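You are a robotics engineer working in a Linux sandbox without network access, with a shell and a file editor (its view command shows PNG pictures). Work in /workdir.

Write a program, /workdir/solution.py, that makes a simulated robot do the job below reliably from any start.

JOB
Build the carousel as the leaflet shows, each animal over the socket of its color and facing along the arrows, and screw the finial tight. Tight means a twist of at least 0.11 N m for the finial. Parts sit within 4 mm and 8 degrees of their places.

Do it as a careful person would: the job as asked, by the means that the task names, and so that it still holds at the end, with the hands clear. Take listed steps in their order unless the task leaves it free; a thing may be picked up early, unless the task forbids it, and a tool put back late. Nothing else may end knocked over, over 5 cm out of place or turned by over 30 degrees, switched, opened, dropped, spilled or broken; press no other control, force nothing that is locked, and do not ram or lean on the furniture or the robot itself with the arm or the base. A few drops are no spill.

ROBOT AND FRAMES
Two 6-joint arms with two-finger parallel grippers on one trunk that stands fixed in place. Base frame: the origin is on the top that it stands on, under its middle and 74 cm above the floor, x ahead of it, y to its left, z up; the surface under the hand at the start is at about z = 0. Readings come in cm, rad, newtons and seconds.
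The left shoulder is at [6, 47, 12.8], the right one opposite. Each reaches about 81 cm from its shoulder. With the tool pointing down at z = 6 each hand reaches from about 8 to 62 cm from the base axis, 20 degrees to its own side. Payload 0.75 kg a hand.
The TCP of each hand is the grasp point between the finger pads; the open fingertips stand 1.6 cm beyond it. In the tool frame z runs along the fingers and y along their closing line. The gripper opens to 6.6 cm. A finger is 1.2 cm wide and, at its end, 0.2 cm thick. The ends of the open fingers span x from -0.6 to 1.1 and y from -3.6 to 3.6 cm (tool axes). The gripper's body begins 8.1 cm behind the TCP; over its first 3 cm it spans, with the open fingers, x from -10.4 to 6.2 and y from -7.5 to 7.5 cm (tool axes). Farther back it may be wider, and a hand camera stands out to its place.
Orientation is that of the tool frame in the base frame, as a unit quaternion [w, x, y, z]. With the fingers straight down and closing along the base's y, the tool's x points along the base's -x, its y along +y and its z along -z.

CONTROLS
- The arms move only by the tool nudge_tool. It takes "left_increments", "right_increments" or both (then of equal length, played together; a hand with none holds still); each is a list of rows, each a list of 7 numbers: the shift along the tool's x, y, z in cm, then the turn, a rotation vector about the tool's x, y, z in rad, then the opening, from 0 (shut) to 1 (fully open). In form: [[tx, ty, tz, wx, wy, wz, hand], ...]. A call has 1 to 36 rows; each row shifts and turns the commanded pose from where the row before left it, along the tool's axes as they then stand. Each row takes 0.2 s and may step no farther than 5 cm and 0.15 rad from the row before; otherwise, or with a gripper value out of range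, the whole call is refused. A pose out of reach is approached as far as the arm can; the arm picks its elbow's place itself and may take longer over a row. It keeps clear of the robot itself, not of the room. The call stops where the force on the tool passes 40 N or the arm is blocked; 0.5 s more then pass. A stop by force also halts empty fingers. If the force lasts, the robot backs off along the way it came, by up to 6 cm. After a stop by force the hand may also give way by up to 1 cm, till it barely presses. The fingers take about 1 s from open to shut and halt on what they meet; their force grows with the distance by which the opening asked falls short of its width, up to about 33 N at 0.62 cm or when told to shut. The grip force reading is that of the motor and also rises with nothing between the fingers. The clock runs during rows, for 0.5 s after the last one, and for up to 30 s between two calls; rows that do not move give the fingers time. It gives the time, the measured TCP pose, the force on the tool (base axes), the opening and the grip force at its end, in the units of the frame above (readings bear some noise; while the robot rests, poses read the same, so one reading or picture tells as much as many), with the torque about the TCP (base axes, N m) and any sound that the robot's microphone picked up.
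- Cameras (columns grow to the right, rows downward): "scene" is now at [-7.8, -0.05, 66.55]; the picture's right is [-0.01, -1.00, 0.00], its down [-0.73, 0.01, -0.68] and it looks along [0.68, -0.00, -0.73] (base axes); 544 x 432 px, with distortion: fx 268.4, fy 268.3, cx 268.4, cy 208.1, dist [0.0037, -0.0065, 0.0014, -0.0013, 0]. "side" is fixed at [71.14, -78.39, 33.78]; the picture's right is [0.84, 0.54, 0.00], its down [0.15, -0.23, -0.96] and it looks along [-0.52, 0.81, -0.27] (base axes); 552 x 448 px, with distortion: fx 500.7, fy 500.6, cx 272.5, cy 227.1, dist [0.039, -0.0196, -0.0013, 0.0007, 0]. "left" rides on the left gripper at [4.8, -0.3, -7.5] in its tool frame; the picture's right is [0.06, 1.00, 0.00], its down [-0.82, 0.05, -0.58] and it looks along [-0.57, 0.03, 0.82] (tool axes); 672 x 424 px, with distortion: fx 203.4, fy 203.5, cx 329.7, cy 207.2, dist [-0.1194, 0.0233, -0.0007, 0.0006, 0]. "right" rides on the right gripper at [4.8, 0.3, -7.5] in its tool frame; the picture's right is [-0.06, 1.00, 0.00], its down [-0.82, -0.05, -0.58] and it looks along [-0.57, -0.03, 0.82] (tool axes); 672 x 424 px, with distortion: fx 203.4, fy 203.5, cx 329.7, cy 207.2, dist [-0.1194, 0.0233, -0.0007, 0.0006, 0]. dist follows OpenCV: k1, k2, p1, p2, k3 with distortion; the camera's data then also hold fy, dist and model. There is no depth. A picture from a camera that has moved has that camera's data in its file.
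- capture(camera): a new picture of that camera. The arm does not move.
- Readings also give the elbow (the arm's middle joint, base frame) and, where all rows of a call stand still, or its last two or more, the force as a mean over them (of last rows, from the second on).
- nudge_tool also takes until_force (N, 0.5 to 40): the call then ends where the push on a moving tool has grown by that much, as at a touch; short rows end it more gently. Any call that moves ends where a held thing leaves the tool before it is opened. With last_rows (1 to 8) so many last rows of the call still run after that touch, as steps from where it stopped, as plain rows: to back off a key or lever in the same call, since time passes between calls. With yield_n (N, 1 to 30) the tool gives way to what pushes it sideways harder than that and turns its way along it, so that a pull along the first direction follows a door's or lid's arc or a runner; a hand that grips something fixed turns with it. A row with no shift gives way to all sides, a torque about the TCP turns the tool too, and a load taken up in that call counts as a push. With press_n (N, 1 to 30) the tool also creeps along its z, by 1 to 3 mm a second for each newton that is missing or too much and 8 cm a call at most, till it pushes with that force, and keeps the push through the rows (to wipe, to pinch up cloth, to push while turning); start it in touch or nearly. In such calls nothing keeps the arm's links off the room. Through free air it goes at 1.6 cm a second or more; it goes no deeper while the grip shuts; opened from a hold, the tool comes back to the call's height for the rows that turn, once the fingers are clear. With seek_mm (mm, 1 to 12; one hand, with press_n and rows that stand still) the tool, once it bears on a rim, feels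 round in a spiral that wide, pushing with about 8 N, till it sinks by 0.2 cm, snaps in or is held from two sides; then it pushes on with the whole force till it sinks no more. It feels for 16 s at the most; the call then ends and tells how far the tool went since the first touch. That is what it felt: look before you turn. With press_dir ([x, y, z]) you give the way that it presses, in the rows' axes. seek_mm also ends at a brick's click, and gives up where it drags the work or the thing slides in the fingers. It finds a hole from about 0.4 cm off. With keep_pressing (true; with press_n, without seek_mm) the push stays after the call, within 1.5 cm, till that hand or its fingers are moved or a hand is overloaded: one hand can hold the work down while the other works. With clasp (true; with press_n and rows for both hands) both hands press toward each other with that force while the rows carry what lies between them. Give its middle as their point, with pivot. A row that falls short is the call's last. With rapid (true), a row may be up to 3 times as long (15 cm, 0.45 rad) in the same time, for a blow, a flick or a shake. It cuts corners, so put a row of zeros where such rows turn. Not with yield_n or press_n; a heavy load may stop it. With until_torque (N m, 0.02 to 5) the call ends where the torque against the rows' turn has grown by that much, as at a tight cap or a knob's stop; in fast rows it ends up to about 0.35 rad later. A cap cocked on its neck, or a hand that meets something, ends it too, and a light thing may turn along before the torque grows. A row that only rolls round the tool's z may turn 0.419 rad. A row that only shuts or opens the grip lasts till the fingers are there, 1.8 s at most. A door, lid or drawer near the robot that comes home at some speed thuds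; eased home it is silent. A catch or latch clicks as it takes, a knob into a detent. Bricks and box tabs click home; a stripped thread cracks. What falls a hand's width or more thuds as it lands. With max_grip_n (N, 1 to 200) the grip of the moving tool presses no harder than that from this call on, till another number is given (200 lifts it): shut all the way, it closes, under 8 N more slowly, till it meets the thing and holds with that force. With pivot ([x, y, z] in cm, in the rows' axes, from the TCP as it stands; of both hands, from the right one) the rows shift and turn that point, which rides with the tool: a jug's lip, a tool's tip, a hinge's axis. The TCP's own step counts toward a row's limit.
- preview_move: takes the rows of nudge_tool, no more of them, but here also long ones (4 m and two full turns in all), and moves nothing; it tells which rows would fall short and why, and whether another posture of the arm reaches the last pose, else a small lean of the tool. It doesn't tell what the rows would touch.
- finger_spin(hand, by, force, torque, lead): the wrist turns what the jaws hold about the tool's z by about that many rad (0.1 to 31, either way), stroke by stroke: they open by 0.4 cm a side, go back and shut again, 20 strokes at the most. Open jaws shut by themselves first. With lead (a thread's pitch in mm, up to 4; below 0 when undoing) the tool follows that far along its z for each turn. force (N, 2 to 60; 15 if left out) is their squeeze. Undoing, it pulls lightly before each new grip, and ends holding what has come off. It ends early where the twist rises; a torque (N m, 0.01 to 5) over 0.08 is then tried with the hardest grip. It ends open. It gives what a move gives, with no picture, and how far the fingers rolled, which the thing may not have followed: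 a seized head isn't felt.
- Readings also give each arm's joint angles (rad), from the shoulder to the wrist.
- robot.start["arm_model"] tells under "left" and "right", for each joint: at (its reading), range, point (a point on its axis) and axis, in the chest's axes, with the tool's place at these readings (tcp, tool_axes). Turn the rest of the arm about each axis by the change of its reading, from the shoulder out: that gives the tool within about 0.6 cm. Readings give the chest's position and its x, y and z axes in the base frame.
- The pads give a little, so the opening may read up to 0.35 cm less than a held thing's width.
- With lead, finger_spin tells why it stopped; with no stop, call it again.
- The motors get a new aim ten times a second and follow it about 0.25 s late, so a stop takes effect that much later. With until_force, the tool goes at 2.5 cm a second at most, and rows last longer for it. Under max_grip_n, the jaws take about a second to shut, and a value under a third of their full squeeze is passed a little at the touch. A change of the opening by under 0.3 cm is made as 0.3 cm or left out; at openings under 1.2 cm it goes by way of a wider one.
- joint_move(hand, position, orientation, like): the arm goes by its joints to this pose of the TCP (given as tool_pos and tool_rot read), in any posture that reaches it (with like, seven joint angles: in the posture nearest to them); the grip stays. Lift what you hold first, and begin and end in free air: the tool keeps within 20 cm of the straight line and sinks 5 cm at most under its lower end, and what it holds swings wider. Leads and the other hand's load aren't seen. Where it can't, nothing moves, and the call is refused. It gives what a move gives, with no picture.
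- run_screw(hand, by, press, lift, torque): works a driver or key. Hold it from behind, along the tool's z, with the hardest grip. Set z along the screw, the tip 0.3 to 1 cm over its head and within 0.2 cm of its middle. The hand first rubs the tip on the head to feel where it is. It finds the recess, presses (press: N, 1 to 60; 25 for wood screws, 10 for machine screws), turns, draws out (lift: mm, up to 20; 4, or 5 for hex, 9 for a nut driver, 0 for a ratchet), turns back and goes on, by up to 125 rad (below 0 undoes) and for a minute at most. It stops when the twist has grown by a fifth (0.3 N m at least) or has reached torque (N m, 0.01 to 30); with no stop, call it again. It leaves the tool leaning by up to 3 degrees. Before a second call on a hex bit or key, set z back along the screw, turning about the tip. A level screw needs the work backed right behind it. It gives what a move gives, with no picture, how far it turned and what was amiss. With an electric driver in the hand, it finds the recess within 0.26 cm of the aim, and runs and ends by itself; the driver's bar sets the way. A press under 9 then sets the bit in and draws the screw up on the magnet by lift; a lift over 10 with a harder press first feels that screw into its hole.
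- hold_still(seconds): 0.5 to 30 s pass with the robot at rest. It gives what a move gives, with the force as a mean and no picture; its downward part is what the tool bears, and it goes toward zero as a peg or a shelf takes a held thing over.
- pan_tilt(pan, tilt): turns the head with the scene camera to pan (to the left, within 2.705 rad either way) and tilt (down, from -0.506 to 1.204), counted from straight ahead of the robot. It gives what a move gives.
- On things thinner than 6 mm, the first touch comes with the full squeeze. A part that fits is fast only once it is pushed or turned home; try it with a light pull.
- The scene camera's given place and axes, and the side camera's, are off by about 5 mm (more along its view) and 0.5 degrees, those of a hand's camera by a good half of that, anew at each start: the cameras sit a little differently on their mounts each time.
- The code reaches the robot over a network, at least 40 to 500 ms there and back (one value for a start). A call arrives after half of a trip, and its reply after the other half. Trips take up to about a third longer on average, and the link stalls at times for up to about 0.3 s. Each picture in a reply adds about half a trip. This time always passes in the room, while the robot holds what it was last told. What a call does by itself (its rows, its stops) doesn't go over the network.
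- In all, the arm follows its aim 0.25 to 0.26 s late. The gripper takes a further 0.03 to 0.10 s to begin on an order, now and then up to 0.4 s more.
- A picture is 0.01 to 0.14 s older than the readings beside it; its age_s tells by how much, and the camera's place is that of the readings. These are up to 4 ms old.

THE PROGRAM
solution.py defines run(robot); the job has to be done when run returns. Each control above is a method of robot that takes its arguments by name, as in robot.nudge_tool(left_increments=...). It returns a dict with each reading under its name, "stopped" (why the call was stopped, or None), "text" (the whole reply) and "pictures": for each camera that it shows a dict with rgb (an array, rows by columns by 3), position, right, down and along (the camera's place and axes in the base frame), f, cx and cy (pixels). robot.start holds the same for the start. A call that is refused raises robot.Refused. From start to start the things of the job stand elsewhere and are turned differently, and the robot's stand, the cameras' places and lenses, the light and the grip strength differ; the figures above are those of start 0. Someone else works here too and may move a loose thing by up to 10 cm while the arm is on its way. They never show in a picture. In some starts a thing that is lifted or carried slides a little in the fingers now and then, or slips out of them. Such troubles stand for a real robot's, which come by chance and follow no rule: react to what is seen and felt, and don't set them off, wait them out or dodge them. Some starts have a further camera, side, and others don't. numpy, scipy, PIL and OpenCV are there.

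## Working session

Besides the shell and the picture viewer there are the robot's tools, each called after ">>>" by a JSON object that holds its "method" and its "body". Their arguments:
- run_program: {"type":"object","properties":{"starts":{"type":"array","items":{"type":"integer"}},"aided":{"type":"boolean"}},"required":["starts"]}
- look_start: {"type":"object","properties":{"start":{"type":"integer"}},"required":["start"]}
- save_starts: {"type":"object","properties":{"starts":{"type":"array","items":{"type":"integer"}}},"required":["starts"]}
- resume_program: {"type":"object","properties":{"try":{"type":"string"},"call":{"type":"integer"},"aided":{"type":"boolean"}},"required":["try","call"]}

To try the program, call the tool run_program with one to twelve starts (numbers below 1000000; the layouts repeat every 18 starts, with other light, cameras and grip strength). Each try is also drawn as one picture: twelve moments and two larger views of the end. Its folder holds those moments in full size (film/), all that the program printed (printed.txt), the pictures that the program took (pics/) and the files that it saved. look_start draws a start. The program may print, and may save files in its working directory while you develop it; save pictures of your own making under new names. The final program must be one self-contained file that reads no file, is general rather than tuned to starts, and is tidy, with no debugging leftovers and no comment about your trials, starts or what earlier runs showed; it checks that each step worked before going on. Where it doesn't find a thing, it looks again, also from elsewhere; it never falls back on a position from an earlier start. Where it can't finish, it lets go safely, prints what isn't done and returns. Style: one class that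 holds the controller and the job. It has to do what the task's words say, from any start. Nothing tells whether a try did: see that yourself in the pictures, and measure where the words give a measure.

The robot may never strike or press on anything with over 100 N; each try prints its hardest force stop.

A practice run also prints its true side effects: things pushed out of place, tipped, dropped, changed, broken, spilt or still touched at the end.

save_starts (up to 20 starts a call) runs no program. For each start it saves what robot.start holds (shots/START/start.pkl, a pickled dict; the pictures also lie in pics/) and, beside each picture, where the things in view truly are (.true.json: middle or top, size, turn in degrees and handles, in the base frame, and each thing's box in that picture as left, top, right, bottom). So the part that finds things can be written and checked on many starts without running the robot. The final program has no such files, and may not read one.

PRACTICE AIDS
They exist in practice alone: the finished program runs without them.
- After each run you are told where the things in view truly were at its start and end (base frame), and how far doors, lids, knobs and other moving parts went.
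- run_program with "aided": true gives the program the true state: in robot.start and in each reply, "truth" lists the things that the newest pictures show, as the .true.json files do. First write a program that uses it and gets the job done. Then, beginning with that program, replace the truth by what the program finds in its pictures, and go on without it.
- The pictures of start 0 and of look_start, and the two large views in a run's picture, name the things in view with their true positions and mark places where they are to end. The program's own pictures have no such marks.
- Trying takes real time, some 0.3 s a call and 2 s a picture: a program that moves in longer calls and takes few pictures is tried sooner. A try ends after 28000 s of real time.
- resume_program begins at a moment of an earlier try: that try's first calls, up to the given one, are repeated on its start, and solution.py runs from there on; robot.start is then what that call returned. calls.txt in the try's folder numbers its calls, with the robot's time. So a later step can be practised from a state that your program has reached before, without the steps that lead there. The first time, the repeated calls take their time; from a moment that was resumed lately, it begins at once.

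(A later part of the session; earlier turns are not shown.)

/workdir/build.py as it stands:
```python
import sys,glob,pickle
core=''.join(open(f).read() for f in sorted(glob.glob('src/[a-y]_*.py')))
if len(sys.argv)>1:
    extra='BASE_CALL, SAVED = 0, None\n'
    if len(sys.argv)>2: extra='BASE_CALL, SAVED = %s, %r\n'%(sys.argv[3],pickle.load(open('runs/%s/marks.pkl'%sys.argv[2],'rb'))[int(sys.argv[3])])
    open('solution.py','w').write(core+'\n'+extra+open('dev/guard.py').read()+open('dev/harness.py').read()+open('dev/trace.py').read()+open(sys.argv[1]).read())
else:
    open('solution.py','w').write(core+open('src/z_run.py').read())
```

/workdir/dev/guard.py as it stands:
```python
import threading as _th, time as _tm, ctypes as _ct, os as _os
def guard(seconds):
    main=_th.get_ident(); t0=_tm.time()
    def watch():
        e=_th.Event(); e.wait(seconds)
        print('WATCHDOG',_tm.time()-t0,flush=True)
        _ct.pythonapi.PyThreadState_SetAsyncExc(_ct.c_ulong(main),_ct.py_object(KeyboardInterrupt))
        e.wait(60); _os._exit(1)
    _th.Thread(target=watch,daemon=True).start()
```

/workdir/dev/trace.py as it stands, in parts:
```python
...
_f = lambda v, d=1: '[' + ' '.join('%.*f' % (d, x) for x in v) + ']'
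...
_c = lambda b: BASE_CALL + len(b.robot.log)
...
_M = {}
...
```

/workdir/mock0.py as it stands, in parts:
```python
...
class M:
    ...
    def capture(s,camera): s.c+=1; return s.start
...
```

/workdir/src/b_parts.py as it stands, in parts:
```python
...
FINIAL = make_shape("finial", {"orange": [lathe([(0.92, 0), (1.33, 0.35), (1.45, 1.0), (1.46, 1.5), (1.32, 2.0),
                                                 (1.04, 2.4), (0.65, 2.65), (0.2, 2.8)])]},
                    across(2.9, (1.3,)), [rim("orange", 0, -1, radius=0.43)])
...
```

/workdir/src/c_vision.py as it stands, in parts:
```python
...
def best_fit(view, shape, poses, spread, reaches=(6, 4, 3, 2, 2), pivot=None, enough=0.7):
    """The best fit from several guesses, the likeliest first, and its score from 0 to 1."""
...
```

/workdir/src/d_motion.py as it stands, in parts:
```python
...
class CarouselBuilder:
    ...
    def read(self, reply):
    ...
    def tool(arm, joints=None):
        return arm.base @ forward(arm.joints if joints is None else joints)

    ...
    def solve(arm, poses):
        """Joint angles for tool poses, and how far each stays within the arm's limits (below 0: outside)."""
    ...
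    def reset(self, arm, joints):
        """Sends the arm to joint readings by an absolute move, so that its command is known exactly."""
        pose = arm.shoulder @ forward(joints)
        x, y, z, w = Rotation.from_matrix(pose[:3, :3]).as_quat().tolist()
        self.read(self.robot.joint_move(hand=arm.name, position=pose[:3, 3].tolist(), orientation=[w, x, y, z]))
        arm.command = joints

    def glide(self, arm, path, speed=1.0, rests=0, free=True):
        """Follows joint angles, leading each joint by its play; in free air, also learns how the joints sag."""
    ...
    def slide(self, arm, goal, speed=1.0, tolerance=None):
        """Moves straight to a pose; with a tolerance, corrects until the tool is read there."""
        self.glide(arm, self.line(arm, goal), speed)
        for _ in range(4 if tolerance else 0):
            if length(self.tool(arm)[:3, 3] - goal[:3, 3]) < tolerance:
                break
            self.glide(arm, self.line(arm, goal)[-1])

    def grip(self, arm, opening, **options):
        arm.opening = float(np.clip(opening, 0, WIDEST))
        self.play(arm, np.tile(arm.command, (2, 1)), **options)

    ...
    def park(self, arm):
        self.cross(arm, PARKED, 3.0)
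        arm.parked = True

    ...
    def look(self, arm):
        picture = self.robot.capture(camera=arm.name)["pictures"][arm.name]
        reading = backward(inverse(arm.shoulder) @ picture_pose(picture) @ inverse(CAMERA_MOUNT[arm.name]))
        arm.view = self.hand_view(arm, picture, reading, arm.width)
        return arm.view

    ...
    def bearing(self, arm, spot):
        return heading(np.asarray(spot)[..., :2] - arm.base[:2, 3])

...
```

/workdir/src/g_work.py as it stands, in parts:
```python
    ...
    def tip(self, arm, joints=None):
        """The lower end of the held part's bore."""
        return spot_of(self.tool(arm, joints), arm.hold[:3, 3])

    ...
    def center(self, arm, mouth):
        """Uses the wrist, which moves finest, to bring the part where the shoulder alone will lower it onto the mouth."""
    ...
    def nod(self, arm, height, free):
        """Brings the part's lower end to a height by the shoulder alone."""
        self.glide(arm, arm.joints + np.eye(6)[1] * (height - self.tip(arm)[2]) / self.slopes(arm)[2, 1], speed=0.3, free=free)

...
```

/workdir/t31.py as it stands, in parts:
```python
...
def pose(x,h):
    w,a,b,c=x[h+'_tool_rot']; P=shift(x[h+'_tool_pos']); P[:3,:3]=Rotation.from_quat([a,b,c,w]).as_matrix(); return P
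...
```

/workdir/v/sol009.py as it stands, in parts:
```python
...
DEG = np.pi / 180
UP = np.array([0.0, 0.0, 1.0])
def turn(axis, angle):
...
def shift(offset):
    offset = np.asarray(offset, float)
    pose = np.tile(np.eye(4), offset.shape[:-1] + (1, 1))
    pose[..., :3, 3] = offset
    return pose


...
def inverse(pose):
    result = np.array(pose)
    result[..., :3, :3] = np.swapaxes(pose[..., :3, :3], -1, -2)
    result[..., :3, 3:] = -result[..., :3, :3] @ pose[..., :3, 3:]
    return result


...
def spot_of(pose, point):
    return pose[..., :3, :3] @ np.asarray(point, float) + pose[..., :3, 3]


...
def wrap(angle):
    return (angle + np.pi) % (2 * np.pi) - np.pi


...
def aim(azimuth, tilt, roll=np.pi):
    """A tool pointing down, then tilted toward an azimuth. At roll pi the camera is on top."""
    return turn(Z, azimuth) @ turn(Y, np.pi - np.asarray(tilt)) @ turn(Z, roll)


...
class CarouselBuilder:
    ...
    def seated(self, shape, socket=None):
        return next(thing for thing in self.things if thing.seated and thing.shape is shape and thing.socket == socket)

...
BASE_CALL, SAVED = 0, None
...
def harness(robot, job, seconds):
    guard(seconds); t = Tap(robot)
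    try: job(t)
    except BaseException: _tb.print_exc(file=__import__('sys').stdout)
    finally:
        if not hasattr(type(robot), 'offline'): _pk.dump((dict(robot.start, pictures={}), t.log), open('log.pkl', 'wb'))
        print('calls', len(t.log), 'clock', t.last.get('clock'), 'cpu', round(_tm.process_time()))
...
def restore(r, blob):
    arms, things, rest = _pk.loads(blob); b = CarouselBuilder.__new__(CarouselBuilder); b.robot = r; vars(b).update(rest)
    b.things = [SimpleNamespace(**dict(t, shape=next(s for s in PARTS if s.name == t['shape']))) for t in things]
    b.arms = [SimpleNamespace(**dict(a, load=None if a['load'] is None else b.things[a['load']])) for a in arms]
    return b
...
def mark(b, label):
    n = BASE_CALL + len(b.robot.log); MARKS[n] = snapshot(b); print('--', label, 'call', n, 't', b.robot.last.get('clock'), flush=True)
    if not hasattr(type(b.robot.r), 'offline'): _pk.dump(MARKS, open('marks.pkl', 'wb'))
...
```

>>> {"method": "resume_program", "body": {"try": "012_start4", "call": 1092, "aided": true}}

```text
start 4: the program ran to its end; ended at 1854 s after 52 calls; force stops 0; side effects: cr finial is still touched; picture: runs/016_start4/film.png
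truly, at the start (base frame, cm): brass washer middle [26.0, 17.0, 2.2], turned -90.0 degrees; carousel platform middle [43.5, 26.5, 2.7], turned -70.0 degrees; column drum middle [51.5, 1.5, 3.0], turned 163.0 degrees; column drum middle [49.2, 9.0, 3.0], turned -90.0 degrees; striped canopy middle [43.5, -17.5, 3.3], turned -90.0 degrees; crown ring middle [42.8, -32.8, 1.8], turned 177.0 degrees; carousel pole middle [29.0, 41.0, 5.8], turned -90.0 degrees; short bead middle [18.0, -9.4, 0.6], turned 19.0 degrees; wooden duck middle [30.7, -28.0, 3.1], turned 24.0 degrees; carousel pole middle [35.0, 41.0, 5.8], turned -90.0 degrees; long bead middle [26.2, -20.3, 2.6], turned 179.0 degrees; wooden whale middle [18.0, 14.6, 1.6], turned -119.0 degrees; carousel pole middle [41.0, 41.0, 5.8], turned -90.0 degrees; short bead middle [37.7, -29.3, 1.8], turned 21.0 degrees; wooden rabbit middle [26.3, 50.2, 0.8], turned -177.0 degrees; carousel pole middle [47.0, 41.0, 5.8], turned -90.0 degrees
truly, at the end (base frame, cm): carousel platform middle [34.4, 4.3, 5.3], turned -161.0 degrees; column drum middle [34.4, 4.3, 8.6], turned -139.0 degrees; column drum middle [34.5, 4.3, 12.2], turned -37.0 degrees; striped canopy middle [34.4, 4.3, 16.1], turned -34.0 degrees; crown ring middle [34.4, 4.3, 18.8], turned -88.0 degrees; short bead middle [35.3, 9.2, 5.2], turned 25.0 degrees; wooden duck middle [32.4, 9.8, 7.9], turned -160.0 degrees; carousel pole middle [36.3, -1.2, 9.2], turned -136.0 degrees; long bead middle [29.0, 2.5, 7.4], turned 80.0 degrees; wooden whale middle [29.0, 2.7, 10.4], turned -69.0 degrees; short bead middle [36.3, -1.1, 6.6], turned 164.0 degrees; wooden rabbit middle [36.3, -1.2, 9.2], turned 16.0 degrees; long bead middle [39.9, 6.2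, 7.4], turned 110.0 degrees; wooden snail middle [39.8, 6.3, 10.3], turned 112.0 degrees; finial middle [34.5, 4.3, 21.7], turned -104.0 degrees; carousel base middle [34.5, 4.3, 10.8], turned -89.0 degrees
83]
chest axes: [[1.0, 0.0, 0.0], [0.0, 1.0, 0.0], [0.0, 0.0, 1.0]]
head pan, tilt: [0.0, 1.0]
right lag [ 0.01 -0.01 -0.02 -0.02  0.04  0.01]
right lag [-0.01 -0.   -0.01  0.01  0.   -0.01] 0.8999999999998636 749, 0.0, 2.166, -0.009, 1.299, 0.007]
right_elbow: [-10.1, -47.0, 38.79]
chest position: [0.02, 0.02, 12.83]
chest axes: [[1.0, 0.0, 0.0], [0.0, 1.0, 0.0], [0.0, 0.0, 1.0]]
head pan, tilt: [0.0, 1.0]
 plan right cost 6.9 w 2.9 at [-3.6 -39.3 1.3] lean 0 rest [-19.0 -9.5 0.0]
  feel 1104 [-0.1 0.4 0.0 -0.0 0.3 -0.0] sh 0.94 w 2.76
  feel 1106 [-0.2 0.1 0.2 -0.0 0.0 -0.0] sh 0.96 w 2.76
  release 1109 [-18.88 -9.41 0.12] F [-2 -1 13]
 examine 1115 finial -> finial [-18.8 -9.5 0.1] lean 0
 plan left cost 1.1 w 2.9 at [-18.8 -9.5 0.1] lean 0 
  feel 1124 [-0.6 0.5 -0.1 0.0 0.3 0.0] sh 0.92 w 2.79
[[ -1.05   0.47   0.89   0.22   1.65   2.11   0.25  55.36]
 [ -1.07   0.55   0.76   0.25   1.76   1.87   0.18  70.36]
 [ -1.07   0.65   0.58   0.27   1.91   1.63   0.05  85.36]
 [ -0.85   0.62   0.64  -0.28   1.85  -1.72   0.09 -79.64]
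 [ -0.85   0.52   0.8   -0.26   1.72  -1.96   0.21 -64.64]
 [ -0.86   0.46   0.92  -0.22   1.62  -2.21   0.26 -49.64]
 [ -0.89   0.4    1.    -0.17   1.53  -2.47   0.31 -34.64]
 [ -0.91   0.37   1.05  -0.1    1.48  -2.76   0.29 -19.64]
 [ -0.98   0.36   1.07   0.04   1.46   2.94   0.11  10.36]
 [ -1.01   0.38   1.04   0.12   1.49   2.65   0.33  25.36]
 [ -1.03   0.42   0.98   0.18   1.56   2.38   0.29  40.36]]
  feel 1126 [-0.0 0.1 -0.0 0.0 -1.0 0.0] sh 0.89 w 2.79
ring [-0.09 -0.13 18.01] 0.5914541893532569
ring [-0.11 -0.14 18.2 ] 0.5378334396434651
  mouth [-0.8 -1.1] sh 0.69
  feel 1128 [-0.1 0.0 0.1 0.0 -0.5 -0.0] sh 0.92 w 2.79
centred 1133 tip [-0.19 -0.07 20.93] F [8 -14 4] Tz -0.03 w 2.79 lag [-1 -27 -13 2 13 -3]   ([34.4, 4.3, 22.2], -104.0, 2)
-- above call 1133 t 1847.2
down 0.4 1135 tip [-0.28 0.08 21.00] F [-5 9 -4] Tz -0.09 w 2.79 lag [-1 -7 -7 1 0 -3]   ([34.3, 4.4, 22.2], -104.0, 2)
down 0.2 1137 tip [-0.23 -0.01 20.61] F [-3 7 -2] Tz -0.02 w 2.79 lag [-1 -7 -10 1 4 -3]   ([34.4, 4.3, 21.9], -104.0, 4)
down 0.0 1139 tip [-0.19 -0.03 20.58] F [0 -1 3] Tz 0.02 w 2.79 lag [-2 -6 -8 1 4 -4]   ([34.4, 4.3, 21.9], -104.0, 4)
down -0.2 1141 tip [-0.16 -0.04 20.41] F [-4 7 -1] Tz -0.04 w 2.79 lag [-3 -5 -7 4 3 -3]   ([34.5, 4.3, 21.7], -104.0, 0)
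down -0.4 1143 tip [-0.15 -0.03 20.40] F [-5 10 1] Tz -0.10 w 2.79 lag [-3 -5 1 3 -5 -2]   ([34.5, 4.3, 21.7], -104.0, 0)
-- end call 1144 t 1853.7
calls 52 clock 1853.7 cpu 21
```

```bash
cd /workdir && cat > dev/e9.py <<'EOF'
def st(b, arm, tag):
    x = b.robot.last
    T = b.robot.capture(camera=arm.name).get('truth', []); t = [t for t in T if 'finial' in str(t)]; o = [(u['name'][-5:], u['yaw']) for u in T if 'base' in u['name'] or 'ring' in u['name'] or 'canopy' in u['name']]
    print(tag, _c(b), 'tcp', _f(b.tool(arm)[:3, 3], 2), 'F', _f(x[arm.name + '_force'], 0), 'Tz %.2f' % x[arm.name + '_torque'][2], 'w %.2f' % arm.width, 'lag', _f((arm.command - arm.reading) * 1000, 0), x.get('stopped') or '', x.get('sound', ''), t and (t[0]['centre'], t[0]['yaw'], t[0].get('tilt')), o)
    return t and t[0]
def job(r):
    b = restore(r, SAVED); arm = b.arms[0]; mouth = b.mouth
    axis = shift(b.tip(arm)); tool = b.tool(arm)
    for a0, a1 in ((0, 20), (20, 42)):
        path = b.solve(arm, axis @ turn(Z, -np.linspace(a0, a1, 5)[1:] * DEG) @ inverse(axis) @ shift(-0.1 * UP) @ tool)[0]
        b.glide(arm, path, speed=1.0, free=False); st(b, arm, 'turned')
    th = arm.load; b.grip(arm, 4.4); st(b, arm, 'open'); arm.load = None
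    th.pose = shift(mouth); th.seated = True
    b.slide(arm, shift(2.5 * UP) @ b.tool(arm))
    att = aim(b.bearing(arm, mouth), 10 * DEG, 0)
    b.glide(arm, b.solve(arm, shift(mouth + 5 * UP) @ att)[0], speed=2)
    view = b.look(arm); pose, share = best_fit(view, FINIAL, [th.pose], [0.3, 0.3, 0.3, 0.01, 0.01, 0.01]); print(pose[:3, 3], share)
    b.slide(arm, shift(pose[:3, 3] + 1.3 * UP) @ att @ shift([0, 0, -1.0]), tolerance=0.1); st(b, arm, 'round')
    mark(b, 'round')
    for k in range(4):
        x = b.read(r.finger_spin(hand='left', by=6.28, force=10, torque=0.16, lead=1.0)); print({k: v for k, v in x.items() if not k.startswith(('left', 'right', 'chest', 'head', 'pict', 'text', 'truth'))}); st(b, arm, 'spun')
        b.robot.capture(camera='side')
def run(robot): harness(robot, job, 1500)
EOF
python3 build.py dev/e9.py 016_start4 1144 && python3 -c "import solution"
```

```text
(no output)
```

>>> {"method": "resume_program", "body": {"try": "016_start4", "call": 1144, "aided": true}}

```text
start 4: the program ran to its end; ended at 1913 s after 27 calls; force stops 0; side effects: none; picture: runs/017_start4/film.png
truly, at the start (base frame, cm): brass washer middle [26.0, 17.0, 2.2], turned -90.0 degrees; carousel platform middle [43.5, 26.5, 2.7], turned -70.0 degrees; column drum middle [51.5, 1.5, 3.0], turned 163.0 degrees; column drum middle [49.2, 9.0, 3.0], turned -90.0 degrees; striped canopy middle [43.5, -17.5, 3.3], turned -90.0 degrees; crown ring middle [42.8, -32.8, 1.8], turned 177.0 degrees; carousel pole middle [29.0, 41.0, 5.8], turned -90.0 degrees; short bead middle [18.0, -9.4, 0.6], turned 19.0 degrees; wooden duck middle [30.7, -28.0, 3.1], turned 24.0 degrees; carousel pole middle [35.0, 41.0, 5.8], turned -90.0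 degrees; long bead middle [26.2, -20.3, 2.6], turned 179.0 degrees; wooden whale middle [18.0, 14.6, 1.6], turned -119.0 degrees; carousel pole middle [41.0, 41.0, 5.8], turned -90.0 degrees; short bead middle [37.7, -29.3, 1.8], turned 21.0 degrees; wooden rabbit middle [26.3, 50.2, 0.8], turned -177.0 degrees; carousel pole middle [47.0, 41.0, 5.8], turned -90.0 degrees
truly, at the end (base frame, cm): carousel platform middle [34.4, 4.3, 5.3], turned -161.0 degrees; column drum middle [34.4, 4.3, 8.6], turned -139.0 degrees; column drum middle [34.4, 4.3, 12.2], turned -37.0 degrees; striped canopy middle [34.4, 4.3, 16.1], turned -34.0 degrees; crown ring middle [34.4, 4.3, 18.8], turned -88.0 degrees; short bead middle [35.3, 9.3, 5.2], turned 25.0 degrees; wooden duck middle [32.4, 9.8, 7.9], turned -160.0 degrees; carousel pole middle [36.2, -1.1, 9.2], turned -136.0 degrees; long bead middle [28.9, 2.6, 7.4], turned 80.0 degrees; wooden whale middle [28.9, 2.7, 10.4], turned -69.0 degrees; short bead middle [36.2, -1.1, 6.6], turned 164.0 degrees; wooden rabbit middle [36.2, -1.2, 9.2], turned 16.0 degrees; long bead middle [39.8, 6.2, 7.4], turned 110.0 degrees; wooden snail middle [39.8, 6.3, 10.3], turned 112.0 degrees; finial middle [34.4, 4.3, 21.6], turned 71.0 degrees; carousel base middle [34.4, 4.3, 10.8], turned -89.0 degrees
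turned 1146 tcp [-0.72 0.23 22.49] F [8 -16 6] Tz 0.05 w 2.79 lag [7 -32 0 -2 3 6]   ([34.5, 4.3, 21.7], -124.0, 0) [('anopy', -34.0), (' ring', -88.0), (' base', -89.0)]
turned 1148 tcp [-0.62 0.42 22.49] F [8 -14 6] Tz 0.04 w 2.79 lag [6 -38 10 1 -9 9]   ([34.4, 4.3, 21.7], -145.0, 0) [('anopy', -34.0), (' ring', -88.0), (' base', -89.0)]
open 1150 tcp [-0.62 0.56 22.43] F [8 -12 4] Tz -0.01 w 4.38 lag [6 -35 4 -2 -8 7]   ([34.4, 4.3, 21.7], -145.0, 0) [('anopy', -34.0), (' ring', -88.0), (' base', -89.0)]
[-0.1  -0.02 20.25] 0.8693058687876821
round 1159 tcp [-0.31 -0.02 22.75] F [4 -5 0] Tz 0.01 w 4.38 lag [-3 -35 6 -3 -3 0]   ([34.4, 4.3, 21.7], -145.0, 0) [('anopy', -34.0), (' ring', -88.0), (' base', -89.0)]
-- round call 1159 t 1870.7
{'stopped': 'the force on the tool changed by as much as was asked; the commanded pose is now the measured one', 'clock': 1902.3, 'fingers rolled': 2.618, 'strokes': 2}
spun 1161 tcp [-0.83 0.69 26.36] F [-4 6 -6] Tz 0.00 w 6.57 lag [-1 -34 128 -7 -128 -3048] the force on the tool changed by as much as was asked; the commanded pose is now the measured one  ([34.4, 4.3, 21.6], 71.0, 0) [('anopy', -34.0), (' ring', -88.0), (' base', -89.0)]
{'stopped': 'the jaws are shut, and hold nothing', 'clock': 1907.3, 'fingers rolled': 0.0, 'strokes': 0}
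spun 1164 tcp [-0.83 0.70 26.40] F [4 -6 2] Tz 0.00 w 0.00 lag [-2 -34 130 -7 -129 -3052] the jaws are shut, and hold nothing  ([34.4, 4.3, 21.6], 71.0, 0) [('anopy', -34.0), (' ring', -88.0), (' base', -89.0)]
{'stopped': 'the jaws are shut, and hold nothing', 'clock': 1909.9, 'fingers rolled': 0.0, 'strokes': 0}
spun 1167 tcp [-0.85 0.71 26.43] F [2 -4 2] Tz -0.05 w 0.00 lag [-1 -34 130 -7 -130 -3052] the jaws are shut, and hold nothing  ([34.4, 4.3, 21.6], 71.0, 0) [('anopy', -34.0), (' ring', -88.0), (' base', -89.0)]
{'stopped': 'the jaws are shut, and hold nothing', 'clock': 1912.5, 'fingers rolled': 0.0, 'strokes': 0}
spun 1170 tcp [-0.85 0.71 26.45] F [2 -4 2] Tz 0.01 w 0.00 lag [-1 -34 132 -7 -131 -3052] the jaws are shut, and hold nothing  ([34.4, 4.3, 21.6], 71.0, 0) [('anopy', -34.0), (' ring', -88.0), (' base', -89.0)]
calls 27 clock 1912.5 cpu 1
```

```bash
cd /workdir && cat > dev/e10.py <<'EOF'
def st(b, arm, tag, x=None):
    x = b.robot.last
    T = b.robot.capture(camera=arm.name).get('truth', []); t = [t for t in T if 'finial' in str(t)]; o = [u['yaw'] for u in T if 'base' in u['name'] or 'ring' in u['name'] or 'canopy' in u['name']]
    print(tag, _c(b), 'at', _f(spot_of(b.tool(arm), (0.35, 0, 1)), 2), 'Tz %.2f' % x[arm.name + '_torque'][2], 'w %.2f' % arm.width, 'lag', _f((arm.command - arm.reading) * 1000, 0), x.get('stopped') or '', x.get('sound', ''), t and (t[0]['centre'], t[0]['yaw'], t[0].get('tilt')), o)
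    return t and t[0]
def job(r):
    b = restore(r, SAVED); arm = b.arms[0]; th = b.seated(FINIAL); last = None
    for k in range(36):
        view = b.look(arm); pose, share = best_fit(view, FINIAL, [th.pose], [0.3, 0.3, 0.2, 0.001, 0.001, 0.001]); th.pose = pose
        tools = shift(pose[:3, 3] + 1.4 * UP) @ aim(b.bearing(arm, (0, 0)) + np.linspace(55, -55, 12) * DEG, 15 * DEG, 0) @ shift([-0.35, 0, -1.0])
        path, room = b.solve(arm, tools)
        if k == 0:
            print(room); b.glide(arm, path[np.argmin(np.abs(path[:, 5] - arm.joints[5])):0:-1], speed=2)
        arm.opening = 4.2
        b.slide(arm, tools[0], tolerance=0.12)
        b.grip(arm, 0, max_grip_n=10)
        b.glide(arm, path[1:], speed=2, free=False)
        t = st(b, arm, 'z %.2f sh %.2f' % (pose[2, 3], share))
        b.grip(arm, 4.2)
        b.glide(arm, path[-2::-1], speed=2)
        mark(b, '') if k % 4 == 3 else None
        if last and t and abs(wrap((t['yaw'] - last['yaw']) * DEG)) < 5 * DEG: break
        last = t
    mark(b, 'end')
def run(robot): harness(robot, job, 1500)
EOF
python3 build.py dev/e10.py 017_start4 1159 && python3 -c "import solution"
```

```text
(no output)
```

>>> {"method": "resume_program", "body": {"try": "017_start4", "call": 1159, "aided": true}}

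```text
start 4: the program ran to its end; ended at 2151 s after 191 calls; force stops 0; side effects: none; picture: runs/018_start4/film.png
truly, at the start (base frame, cm): brass washer middle [26.0, 17.0, 2.2], turned -90.0 degrees; carousel platform middle [43.5, 26.5, 2.7], turned -70.0 degrees; column drum middle [51.5, 1.5, 3.0], turned 163.0 degrees; column drum middle [49.2, 9.0, 3.0], turned -90.0 degrees; striped canopy middle [43.5, -17.5, 3.3], turned -90.0 degrees; crown ring middle [42.8, -32.8, 1.8], turned 177.0 degrees; carousel pole middle [29.0, 41.0, 5.8], turned -90.0 degrees; short bead middle [18.0, -9.4, 0.6], turned 19.0 degrees; wooden duck middle [30.7, -28.0, 3.1], turned 24.0 degrees; carousel pole middle [35.0, 41.0, 5.8], turned -90.0 degrees; long bead middle [26.2, -20.3, 2.6], turned 179.0 degrees; wooden whale middle [18.0, 14.6, 1.6], turned -119.0 degrees; carousel pole middle [41.0, 41.0, 5.8], turned -90.0 degrees; short bead middle [37.7, -29.3, 1.8], turned 21.0 degrees; wooden rabbit middle [26.3, 50.2, 0.8], turned -177.0 degrees; carousel pole middle [47.0, 41.0, 5.8], turned -90.0 degrees
truly, at the end (base frame, cm): carousel platform middle [34.5, 4.5, 5.3], turned -170.0 degrees; column drum middle [34.6, 4.5, 8.6], turned -148.0 degrees; column drum middle [34.6, 4.5, 12.2], turned -46.0 degrees; striped canopy middle [34.5, 4.5, 16.1], turned -44.0 degrees; crown ring middle [34.5, 4.5, 18.8], turned -97.0 degrees; short bead middle [36.2, 9.3, 5.2], turned 15.0 degrees; wooden duck middle [33.5, 10.2, 7.9], turned -169.0 degrees; carousel pole middle [35.5, -1.2, 9.2], turned -146.0 degrees; long bead middle [28.9, 3.6, 7.4], turned 71.0 degrees; wooden whale middle [28.9, 3.8, 10.4], turned -78.0 degrees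; short bead middle [35.5, -1.2, 6.6], turned 154.0 degrees; wooden rabbit middle [35.4, -1.2, 9.2], turned 7.0 degrees; long bead middle [40.2, 5.5, 7.4], turned 101.0 degrees; wooden snail middle [40.2, 5.6, 10.4], turned 103.0 degrees; finial middle [34.6, 4.5, 20.9], turned -103.0 degrees; carousel base middle [34.6, 4.5, 10.8], turned -99.0 degrees
34.4, 4.5, 21.5], 134.0, 0) [-37.0, -91.0, -92.0]
--  call 1200 t 1930.3
z 20.20 sh 0.86 1209 at [-0.35 0.08 21.67] Tz 0.14 w 2.82 lag [8 -11 -5 -7 4 7]   ([34.3, 4.6, 21.5], 26.0, 0) [-38.0, -91.0, -92.0]
z 20.15 sh 0.87 1220 at [-0.23 0.42 21.64] Tz 0.16 w 2.79 lag [2 -12 -5 -4 2 7]   ([34.3, 4.6, 21.4], -83.0, 0) [-38.0, -91.0, -93.0]
z 20.12 sh 0.86 1227 at [-0.29 0.26 21.42] Tz 0.12 w 2.82 lag [3 -12 -12 -4 12 7]   ([34.3, 4.6, 21.4], 169.0, 0) [-38.0, -91.0, -92.0]
z 20.11 sh 0.87 1238 at [-0.33 0.22 21.65] Tz 0.12 w 2.82 lag [3 -12 3 1 6 1]   ([34.3, 4.6, 21.4], 60.0, 0) [-38.0, -91.0, -92.0]
--  call 1240 t 1986.0
z 20.06 sh 0.86 1249 at [-0.30 0.50 21.51] Tz 0.11 w 2.82 lag [4 -13 -10 -6 8 5]   ([34.3, 4.7, 21.4], -49.0, 0) [-37.0, -91.0, -92.0]
z 20.00 sh 0.85 1259 at [-0.42 0.04 21.37] Tz 0.12 w 2.82 lag [9 -15 -11 -4 7 5]   ([34.3, 4.6, 21.3], -159.0, 0) [-38.0, -92.0, -93.0]
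z 19.97 sh 0.87 1270 at [0.01 0.41 21.31] Tz 0.11 w 2.82 lag [-0 -18 -6 -9 1 5]   ([34.5, 4.5, 21.2], 93.0, 0) [-41.0, -94.0, -95.0]
z 19.93 sh 0.89 1277 at [-0.05 0.27 21.25] Tz 0.10 w 2.82 lag [2 -16 -5 -4 1 6]   ([34.5, 4.5, 21.2], -13.0, 0) [-41.0, -94.0, -95.0]
--  call 1279 t 2042.5
z 19.91 sh 0.84 1288 at [0.06 0.38 21.89] Tz 0.13 w 2.82 lag [-1 -14 4 -4 -7 9]   ([34.6, 4.5, 21.2], -121.0, 0) [-41.0, -95.0, -96.0]
z 19.84 sh 0.86 1295 at [-0.06 0.22 21.16] Tz 0.09 w 2.82 lag [5 -15 -7 -4 4 2]   ([34.5, 4.5, 21.1], 130.0, 0) [-41.0, -95.0, -96.0]
z 19.82 sh 0.86 1302 at [-0.10 0.30 21.12] Tz 0.13 w 2.82 lag [4 -12 -14 -2 9 2]   ([34.5, 4.6, 21.1], 21.0, 0) [-42.0, -95.0, -96.0]
z 19.79 sh 0.86 1309 at [-0.13 0.32 21.13] Tz 0.11 w 2.82 lag [5 -17 -6 -2 1 4]   ([34.5, 4.6, 21.1], -87.0, 0) [-42.0, -95.0, -97.0]
--  call 1311 t 2091.3
z 19.73 sh 0.84 1316 at [-0.13 0.34 21.02] Tz 0.13 w 2.82 lag [3 -20 -0 -4 -3 2]   ([34.5, 4.6, 21.0], 166.0, 0) [-42.0, -96.0, -97.0]
z 19.69 sh 0.86 1327 at [-0.01 0.35 21.29] Tz 0.09 w 2.82 lag [1 -10 -7 -4 6 3]   ([34.6, 4.6, 21.0], 57.0, 0) [-43.0, -97.0, -98.0]
z 19.68 sh 0.89 1334 at [-0.06 0.25 21.01] Tz 0.11 w 2.82 lag [3 -22 2 -1 -4 2]   ([34.5, 4.6, 20.9], -51.0, 0) [-43.0, -97.0, -98.0]
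z 19.62 sh 0.89 1341 at [-0.06 0.04 21.03] Tz 0.16 w 2.85 lag [5 -22 1 0 -2 15]   ([34.6, 4.5, 20.9], -100.0, 0) [-44.0, -97.0, -99.0]
--  call 1343 t 2140.2
z 19.61 sh 0.87 1348 at [0.00 0.21 20.89] Tz 0.14 w 2.85 lag [2 -18 -4 -3 4 9]   ([34.6, 4.5, 20.9], -103.0, 0) [-44.0, -97.0, -99.0]
-- end call 1350 t 2151.3
calls 191 clock 2151.3 cpu 2
```

```bash
cd /workdir && cat > dev/e11.py <<'EOF'
def st(b, arm, tag, x=None):
    x = b.robot.last
    T = b.robot.capture(camera=arm.name).get('truth', []); t = [t for t in T if 'finial' in str(t)]; o = [u['yaw'] for u in T if 'base' in u['name'] or 'ring' in u['name'] or 'canopy' in u['name']]
    print(tag, _c(b), 'Tz %.2f' % x[arm.name + '_torque'][2], 'w %.2f g %.0f' % (arm.width, x[arm.name + '_finger_force']), 'lag', _f((arm.command - arm.reading) * 1000, 0), x.get('stopped') or '', x.get('sound', ''), t and (t[0]['centre'], t[0]['yaw']), o)
    return t and t[0]
def job(r):
    b = restore(r, SAVED); arm = b.arms[0]; th = b.seated(FINIAL); last = None
    for force in (0, 10, 16, 24, 200, 200):
        view = b.look(arm); pose, share = best_fit(view, FINIAL, [th.pose], [0.3, 0.3, 0.2, 0.001, 0.001, 0.001]); th.pose = pose
        tools = shift(pose[:3, 3] + 1.4 * UP) @ aim(b.bearing(arm, (0, 0)) + np.linspace(30, -30, 13) * DEG, 15 * DEG, 0) @ shift([-0.35, 0, -1.0])
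        path, room = b.solve(arm, tools)
        b.slide(arm, tools[0], tolerance=0.12)
        if force: b.grip(arm, 0, max_grip_n=force)
        for a in range(1, 13, 3):
            b.glide(arm, path[a:a + 3], speed=1, free=False)
            st(b, arm, 'F %d' % force)
        b.grip(arm, 4.2)
        b.glide(arm, path[-2::-1], speed=2)
    mark(b, 'end')
def run(robot): harness(robot, job, 1500)
EOF
python3 build.py dev/e11.py 018_start4 1350 && python3 -c "import solution"
```

```text
(no output)
```

>>> {"method": "resume_program", "body": {"try": "018_start4", "call": 1350, "aided": true}}

```text
start 4: the program ran to its end; ended at 2233 s after 82 calls; force stops 0; side effects: none; picture: runs/019_start4/film.png
truly, at the start (base frame, cm): brass washer middle [26.0, 17.0, 2.2], turned -90.0 degrees; carousel platform middle [43.5, 26.5, 2.7], turned -70.0 degrees; column drum middle [51.5, 1.5, 3.0], turned 163.0 degrees; column drum middle [49.2, 9.0, 3.0], turned -90.0 degrees; striped canopy middle [43.5, -17.5, 3.3], turned -90.0 degrees; crown ring middle [42.8, -32.8, 1.8], turned 177.0 degrees; carousel pole middle [29.0, 41.0, 5.8], turned -90.0 degrees; short bead middle [18.0, -9.4, 0.6], turned 19.0 degrees; wooden duck middle [30.7, -28.0, 3.1], turned 24.0 degrees; carousel pole middle [35.0, 41.0, 5.8], turned -90.0 degrees; long bead middle [26.2, -20.3, 2.6], turned 179.0 degrees; wooden whale middle [18.0, 14.6, 1.6], turned -119.0 degrees; carousel pole middle [41.0, 41.0, 5.8], turned -90.0 degrees; short bead middle [37.7, -29.3, 1.8], turned 21.0 degrees; wooden rabbit middle [26.3, 50.2, 0.8], turned -177.0 degrees; carousel pole middle [47.0, 41.0, 5.8], turned -90.0 degrees
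truly, at the end (base frame, cm): carousel platform middle [34.4, 4.7, 5.3], turned 175.0 degrees; column drum middle [34.5, 4.6, 8.6], turned -163.0 degrees; column drum middle [34.5, 4.6, 12.2], turned -61.0 degrees; striped canopy middle [34.4, 4.7, 16.1], turned -58.0 degrees; crown ring middle [34.4, 4.6, 18.8], turned -112.0 degrees; short bead middle [37.2, 8.9, 5.2], turned 1.0 degrees; wooden duck middle [34.8, 10.5, 7.9], turned 176.0 degrees; carousel pole middle [33.9, -1.1, 9.2], turned -160.0 degrees; long bead middle [28.7, 5.2, 7.4], turned 57.0 degrees; wooden whale middle [28.8, 5.4, 10.4], turned -93.0 degrees; short bead middle [33.9, -1.1, 6.6], turned 140.0 degrees; wooden rabbit middle [33.9, -1.1, 9.2], turned -8.0 degrees; long bead middle [40.2, 4.2, 7.4], turned 86.0 degrees; wooden snail middle [40.2, 4.3, 10.4], turned 88.0 degrees; finial middle [34.5, 4.7, 20.9], turned -128.0 degrees; carousel base middle [34.5, 4.7, 10.8], turned -113.0 degrees
-97.0, -99.0]
F 0 1356 Tz 0.03 w 4.23 g 0 lag [1 -47 15 1 -9 1]   ([34.6, 4.5, 20.9], -103.0) [-44.0, -97.0, -99.0]
F 0 1358 Tz 0.05 w 4.23 g 0 lag [4 -20 0 -5 -2 0]   ([34.6, 4.5, 20.9], -103.0) [-44.0, -97.0, -99.0]
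F 0 1360 Tz 0.02 w 4.23 g 0 lag [0 -19 1 -0 -3 -2]   ([34.6, 4.5, 20.9], -103.0) [-44.0, -97.0, -99.0]
F 10 1368 Tz 0.13 w 2.82 g 9 lag [0 -42 13 -1 -5 13]   ([34.6, 4.5, 20.9], -103.0) [-44.0, -97.0, -99.0]
F 10 1370 Tz 0.09 w 2.85 g 9 lag [1 -43 17 -3 -11 12]   ([34.6, 4.5, 20.9], -103.0) [-44.0, -97.0, -99.0]
F 10 1372 Tz 0.09 w 2.82 g 9 lag [1 -21 5 -1 -5 9]   ([34.6, 4.5, 20.9], -103.0) [-44.0, -97.0, -99.0]
F 10 1374 Tz 0.15 w 2.82 g 9 lag [-0 -21 5 1 -5 7]   ([34.6, 4.5, 20.9], -103.0) [-44.0, -97.0, -99.0]
F 16 1381 Tz 0.16 w 2.79 g 14 lag [1 -43 11 -3 -4 12]   ([34.6, 4.5, 20.9], -103.0) [-44.0, -97.0, -99.0]
F 16 1383 Tz 0.18 w 2.79 g 14 lag [0 -45 15 -1 -7 17]   ([34.6, 4.5, 20.9], -112.0) [-44.0, -97.0, -99.0]
F 16 1385 Tz 0.18 w 2.82 g 15 lag [-1 -18 -3 3 1 14]   ([34.6, 4.5, 20.9], -112.0) [-44.0, -97.0, -99.0]
F 16 1387 Tz 0.20 w 2.79 g 14 lag [1 -24 8 -2 -10 19]   ([34.6, 4.5, 20.9], -112.0) [-44.0, -97.0, -99.0]
F 24 1394 Tz 0.24 w 2.76 g 20 lag [2 -42 11 2 -5 17]   ([34.6, 4.5, 20.9], -112.0) [-44.0, -98.0, -99.0]
F 24 1396 Tz 0.26 w 2.79 g 20 lag [3 -39 8 -1 -2 26]   ([34.6, 4.5, 20.9], -114.0) [-44.0, -98.0, -99.0]
F 24 1398 Tz 0.23 w 2.79 g 20 lag [4 -20 2 -1 -1 18]   ([34.5, 4.7, 20.9], -119.0) [-49.0, -102.0, -104.0]
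F 24 1400 Tz 0.17 w 2.79 g 20 lag [2 -16 -4 4 3 5]   ([34.5, 4.7, 20.9], -119.0) [-49.0, -102.0, -104.0]
F 200 1411 Tz 0.14 w 2.79 g 20 lag [4 -39 4 -2 0 17]   ([34.6, 4.6, 20.9], -119.0) [-49.0, -103.0, -104.0]
F 200 1413 Tz 0.16 w 2.79 g 20 lag [2 -44 14 -1 -8 19]   ([34.6, 4.5, 20.9], -119.0) [-49.0, -103.0, -104.0]
F 200 1415 Tz 0.29 w 2.79 g 20 lag [1 -16 -7 0 5 22]   ([34.5, 4.6, 20.9], -127.0) [-57.0, -111.0, -112.0]
F 200 1417 Tz 0.23 w 2.79 g 20 lag [-1 -16 -5 1 2 17]   ([34.5, 4.6, 20.9], -127.0) [-58.0, -111.0, -113.0]
F 200 1424 Tz 0.17 w 2.82 g 20 lag [1 -41 11 3 -4 12]   ([34.5, 4.6, 20.9], -127.0) [-58.0, -111.0, -113.0]
F 200 1426 Tz 0.17 w 2.76 g 20 lag [2 -43 15 0 -10 22]   ([34.5, 4.6, 20.9], -127.0) [-58.0, -111.0, -113.0]
F 200 1428 Tz 0.28 w 2.79 g 20 lag [2 -17 -4 1 3 23]   ([34.5, 4.7, 20.9], -128.0) [-58.0, -111.0, -113.0]
F 200 1430 Tz 0.19 w 2.82 g 20 lag [3 -19 1 -1 -3 19]   ([34.5, 4.7, 20.9], -128.0) [-58.0, -112.0, -113.0]
-- end call 1432 t 2233.0
calls 82 clock 2233.0 cpu 1
```

```bash
cd /workdir && cat > dev/e12.py <<'EOF'
def st(b, arm, tag, x=None):
    x = b.robot.last
    T = b.robot.capture(camera=arm.name).get('truth', []); t = [t for t in T if 'finial' in str(t)]; o = [u['yaw'] for u in T if 'base' in u['name']]
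    print(tag, _c(b), 'Tz %.2f' % x[arm.name + '_torque'][2], 'w %.2f g %.0f' % (arm.width, x[arm.name + '_finger_force']), 'q6 %.0f' % (arm.joints[5] / DEG), (x.get('stopped') or '')[:60], x.get('sound', ''), t and (t[0]['centre'], t[0]['yaw']), o)
    return t and t[0]
def job(r):
    b = restore(r, SAVED); arm = b.arms[0]; th = b.seated(FINIAL); last = None
    for force, torque in ((0, 0.05), (0, 0.08), (200, 0.1), (200, 0.13), (200, 0.16), (200, 0.19), (200, 0.22), (200, 0.26), (200, 0.3), (200, 1), (200, 1), (200, 1), (200, 1)):
        view = b.look(arm); pose, share = best_fit(view, FINIAL, [th.pose], [0.3, 0.3, 0.2, 0.001, 0.001, 0.001]); th.pose = pose
        tools = shift(pose[:3, 3] + 1.4 * UP) @ aim(b.bearing(arm, (0, 0)) + np.linspace(30, -30, 13) * DEG, 15 * DEG, 0) @ shift([-0.35, 0, -1.0])
        path, room = b.solve(arm, shift(-0.2 * UP * (torque < 1)) @ tools)
        b.slide(arm, tools[0], tolerance=0.12)
        if force: b.grip(arm, 0, max_grip_n=force)
        drive = b.drive; b.drive = lambda *a: drive(*a, until_torque=torque); stopped = False
        try: b.glide(arm, path[1:], speed=1, free=False)
        except Setback: stopped = True
        del b.drive
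        st(b, arm, 'F %d T %.2f' % (force, torque))
        b.grip(arm, 4.2)
        if stopped: b.reset(arm, arm.reading - arm.sag); print('   after reset', _f(spot_of(b.tool(arm), (0.35, 0, 1)), 2), r.last['stopped'])
        b.glide(arm, path[np.argmin(np.abs(path[:, 5] - arm.joints[5]))::-1], speed=2)
    b.park(arm)
    mark(b, 'end')
def run(robot): harness(robot, job, 1500)
EOF
python3 build.py dev/e12.py 019_start4 1432 && python3 -c "import solution"
```

```text
(no output)
```

>>> {"method": "resume_program", "body": {"try": "019_start4", "call": 1432, "aided": true}}

```text
start 4: the program ran to its end; ended at 2396 s after 126 calls; force stops 0; side effects: none; picture: runs/020_start4/film.png
truly, at the start (base frame, cm): brass washer middle [26.0, 17.0, 2.2], turned -90.0 degrees; carousel platform middle [43.5, 26.5, 2.7], turned -70.0 degrees; column drum middle [51.5, 1.5, 3.0], turned 163.0 degrees; column drum middle [49.2, 9.0, 3.0], turned -90.0 degrees; striped canopy middle [43.5, -17.5, 3.3], turned -90.0 degrees; crown ring middle [42.8, -32.8, 1.8], turned 177.0 degrees; carousel pole middle [29.0, 41.0, 5.8], turned -90.0 degrees; short bead middle [18.0, -9.4, 0.6], turned 19.0 degrees; wooden duck middle [30.7, -28.0, 3.1], turned 24.0 degrees; carousel pole middle [35.0, 41.0, 5.8], turned -90.0 degrees; long bead middle [26.2, -20.3, 2.6], turned 179.0 degrees; wooden whale middle [18.0, 14.6, 1.6], turned -119.0 degrees; carousel pole middle [41.0, 41.0, 5.8], turned -90.0 degrees; short bead middle [37.7, -29.3, 1.8], turned 21.0 degrees; wooden rabbit middle [26.3, 50.2, 0.8], turned -177.0 degrees; carousel pole middle [47.0, 41.0, 5.8], turned -90.0 degrees
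truly, at the end (base frame, cm): carousel platform middle [34.5, 4.6, 5.3], turned 155.0 degrees; column drum middle [34.5, 4.6, 8.6], turned 177.0 degrees; column drum middle [34.5, 4.6, 12.2], turned -81.0 degrees; striped canopy middle [34.5, 4.6, 16.1], turned -78.0 degrees; crown ring middle [34.5, 4.6, 18.8], turned -132.0 degrees; short bead middle [38.6, 7.6, 5.2], turned -19.0 degrees; wooden duck middle [36.9, 9.9, 7.9], turned 156.0 degrees; carousel pole middle [32.1, -0.6, 9.2], turned 180.0 degrees; long bead middle [29.4, 7.1, 7.4], turned 36.0 degrees; wooden whale middle [29.5, 7.2, 10.4], turned -113.0 degrees; short bead middle [32.1, -0.6, 6.6], turned 120.0 degrees; wooden rabbit middle [32.0, -0.6, 9.2], turned -28.0 degrees; long bead middle [39.8, 2.1, 7.4], turned 66.0 degrees; wooden snail middle [39.8, 2.2, 10.4], turned 68.0 degrees; finial middle [34.6, 4.6, 20.9], turned -149.0 degrees
F 0 T 0.05 1436 Tz 0.06 w 4.20 g 0 q6 34   ([34.5, 4.7, 20.9], -128.0) [-113.0]
F 0 T 0.08 1443 Tz 0.07 w 4.20 g 0 q6 34   ([34.5, 4.7, 20.9], -128.0) [-113.0]
F 200 T 0.10 1450 Tz -0.16 w 2.79 g 20 q6 -28 stopped in row 3 (left hand): the torque grew by the amount   ([34.5, 4.7, 20.9], -127.0) [-113.0]
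   after reset [-0.12 0.49 20.95] None
F 200 T 0.13 1462 Tz -0.15 w 2.79 g 20 q6 -30 stopped in row 3 (left hand): the torque grew by the amount   ([34.5, 4.7, 20.9], -128.0) [-113.0]
   after reset [-0.13 0.40 21.22] None
F 200 T 0.16 1474 Tz -0.19 w 2.76 g 20 q6 -29 stopped in row 3 (left hand): the torque grew by the amount   ([34.5, 4.7, 20.9], -128.0) [-113.0]
   after reset [-0.17 0.49 21.39] None
F 200 T 0.19 1485 Tz -0.12 w 2.79 g 20 q6 -24 stopped in row 3 (left hand): the torque grew by the amount   ([34.5, 4.7, 20.9], -128.0) [-113.0]
   after reset [-0.18 0.44 20.94] None
F 200 T 0.22 1493 Tz 0.22 w 2.82 g 20 q6 33   ([34.4, 4.6, 20.9], -129.0) [-115.0]
F 200 T 0.26 1504 Tz 0.23 w 2.82 g 20 q6 32   ([34.3, 4.5, 20.9], -131.0) [-116.0]
F 200 T 0.30 1511 Tz 0.25 w 2.82 g 20 q6 32   ([34.3, 4.5, 20.9], -131.0) [-116.0]
F 200 T 1.00 1522 Tz 0.33 w 2.76 g 20 q6 32   ([34.6, 4.6, 20.9], -144.0) [-129.0]
F 200 T 1.00 1533 Tz 0.28 w 2.79 g 20 q6 32   ([34.6, 4.6, 20.9], -145.0) [-130.0]
F 200 T 1.00 1544 Tz 0.26 w 2.76 g 20 q6 33   ([34.5, 4.7, 20.9], -146.0) [-131.0]
F 200 T 1.00 1555 Tz 0.25 w 2.76 g 20 q6 32   ([34.6, 4.6, 20.9], -149.0) [-134.0]
-- end call 1558 t 2395.5
calls 126 clock 2395.5 cpu 2
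```

```bash
cd /workdir && cat > dev/e13.py <<'EOF'
def st(b, arm, tag):
    x = b.robot.last
    T = b.robot.capture(camera=arm.name).get('truth', []); t = [t for t in T if 'finial' in str(t)]; o = [(u['centre'], u['yaw']) for u in T if 'base' in u['name']]
    print(tag, _c(b), 'tip', _f(b.tip(arm), 2), 'F', _f(x[arm.name + '_force'], 0), 'lag', _f((arm.command - arm.reading) * 1000, 0), x.get('stopped') or '', x.get('sound', ''), t and (t[0]['centre'], t[0]['yaw'], t[0].get('tilt')), o)
    return t and t[0]
def job(r):
    b = restore(r, SAVED); arm = b.arms[0]; mouth = b.mouth; _M.update(mouth=mouth, log=[])
    def pull(tag):
        j = arm.joints; z = b.tip(arm)[2]
        b.nod(arm, z + 0.8, False); st(b, arm, tag + ' pull')
    pull('0')
    for p in (0.25, 0.2, 0.15, 0.1):
        b.nod(arm, mouth[2] + 0.9, True); b.center(arm, mouth + [p, 0, 0]); b.nod(arm, mouth[2] - 0.4, False); st(b, arm, 'down off %.2f' % p)
    b.nod(arm, mouth[2] + 0.9, True); b.center(arm, mouth); b.nod(arm, mouth[2] - 0.4, False); st(b, arm, 'down')
    axis = shift(b.tip(arm)); tool = b.tool(arm)
    path = b.solve(arm, axis @ turn(Z, -np.linspace(0, 42, 9)[1:] * DEG) @ inverse(axis) @ shift(-0.2 * UP) @ tool)[0]
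    b.glide(arm, path, speed=1.0, free=False); st(b, arm, 'turned')
    pull('42'); pull('42 more')
def run(robot): harness(robot, job, 1500)
EOF
python3 build.py dev/e13.py 016_start4 1144 && python3 -c "import solution"
```

```text
(no output)
```

>>> {"method": "resume_program", "body": {"try": "016_start4", "call": 1144, "aided": true}}

```text
start 4: the program ran to its end; ended at 1906 s after 34 calls; force stops 0; side effects: cr finial is still touched; picture: runs/021_start4/film.png
truly, at the start (base frame, cm): brass washer middle [26.0, 17.0, 2.2], turned -90.0 degrees; carousel platform middle [43.5, 26.5, 2.7], turned -70.0 degrees; column drum middle [51.5, 1.5, 3.0], turned 163.0 degrees; column drum middle [49.2, 9.0, 3.0], turned -90.0 degrees; striped canopy middle [43.5, -17.5, 3.3], turned -90.0 degrees; crown ring middle [42.8, -32.8, 1.8], turned 177.0 degrees; carousel pole middle [29.0, 41.0, 5.8], turned -90.0 degrees; short bead middle [18.0, -9.4, 0.6], turned 19.0 degrees; wooden duck middle [30.7, -28.0, 3.1], turned 24.0 degrees; carousel pole middle [35.0, 41.0, 5.8], turned -90.0 degrees; long bead middle [26.2, -20.3, 2.6], turned 179.0 degrees; wooden whale middle [18.0, 14.6, 1.6], turned -119.0 degrees; carousel pole middle [41.0, 41.0, 5.8], turned -90.0 degrees; short bead middle [37.7, -29.3, 1.8], turned 21.0 degrees; wooden rabbit middle [26.3, 50.2, 0.8], turned -177.0 degrees; carousel pole middle [47.0, 41.0, 5.8], turned -90.0 degrees
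truly, at the end (base frame, cm): carousel platform middle [34.4, 4.4, 5.3], turned -161.0 degrees; column drum middle [34.4, 4.3, 8.6], turned -138.0 degrees; column drum middle [34.4, 4.3, 12.2], turned -36.0 degrees; striped canopy middle [34.4, 4.4, 16.1], turned -34.0 degrees; crown ring middle [34.4, 4.4, 18.8], turned -88.0 degrees; short bead middle [35.2, 9.3, 5.2], turned 25.0 degrees; wooden duck middle [32.4, 9.8, 7.9], turned -159.0 degrees; carousel pole middle [36.3, -1.1, 9.2], turned -136.0 degrees; long bead middle [29.0, 2.5, 7.4], turned 81.0 degrees; wooden whale middle [29.0, 2.6, 10.4], turned -69.0 degrees; short bead middle [36.3, -1.1, 6.6], turned 164.0 degrees; wooden rabbit middle [36.3, -1.1, 9.2], turned 17.0 degrees; long bead middle [39.8, 6.3, 7.4], turned 110.0 degrees; wooden snail middle [39.8, 6.4, 10.4], turned 112.0 degrees; finial middle [34.4, 4.4, 21.7], turned -146.0 degrees; carousel base middle [34.4, 4.4, 10.8], turned -89.0 degrees
0 pull 1146 tip [-0.22 0.09 21.18] F [4 -7 1] lag [-4 -33 -5 4 1 -1]   ([34.4, 4.5, 22.4], -104.0, 1) [([34.5, 4.3, 10.8], -89.0)]
down off 0.25 1153 tip [-0.00 -0.09 20.50] F [-4 5 7] lag [0 1 -5 2 -2 1]   ([34.6, 4.3, 21.8], -104.0, 4) [([34.5, 4.3, 10.8], -89.0)]
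down off 0.20 1158 tip [-0.05 -0.05 20.39] F [-5 8 5] lag [-1 4 -5 4 1 0]   ([34.5, 4.3, 21.7], -104.0, 0) [([34.5, 4.3, 10.8], -89.0)]
down off 0.15 1162 tip [-0.05 -0.07 20.42] F [-8 12 2] lag [-2 -6 1 3 -4 3]   ([34.5, 4.3, 21.7], -104.0, 0) [([34.5, 4.3, 10.8], -89.0)]
down off 0.10 1169 tip [-0.11 -0.08 20.42] F [-5 8 1] lag [-3 -3 -12 4 6 -2]   ([34.5, 4.3, 21.7], -104.0, 0) [([34.5, 4.3, 10.8], -89.0)]
down 1172 tip [-0.09 -0.10 20.39] F [-4 7 3] lag [-2 -2 -14 3 9 -3]   ([34.5, 4.2, 21.7], -104.0, 0) [([34.5, 4.3, 10.8], -89.0)]
turned 1174 tip [-0.13 -0.11 20.41] F [7 -12 4] lag [4 -34 -3 3 7 -0]   ([34.5, 4.3, 21.7], -146.0, 0) [([34.5, 4.3, 10.8], -89.0)]
42 pull 1176 tip [-0.15 -0.01 20.42] F [8 -13 -5] lag [2 -57 -3 6 3 -2]   ([34.4, 4.4, 21.7], -146.0, 0) [([34.4, 4.4, 10.8], -89.0)]
42 more pull 1178 tip [-0.13 0.03 20.42] F [7 -12 -3] lag [2 -57 -4 6 4 -1]   ([34.4, 4.4, 21.7], -146.0, 0) [([34.4, 4.4, 10.8], -89.0)]
calls 34 clock 1905.5 cpu 1
```

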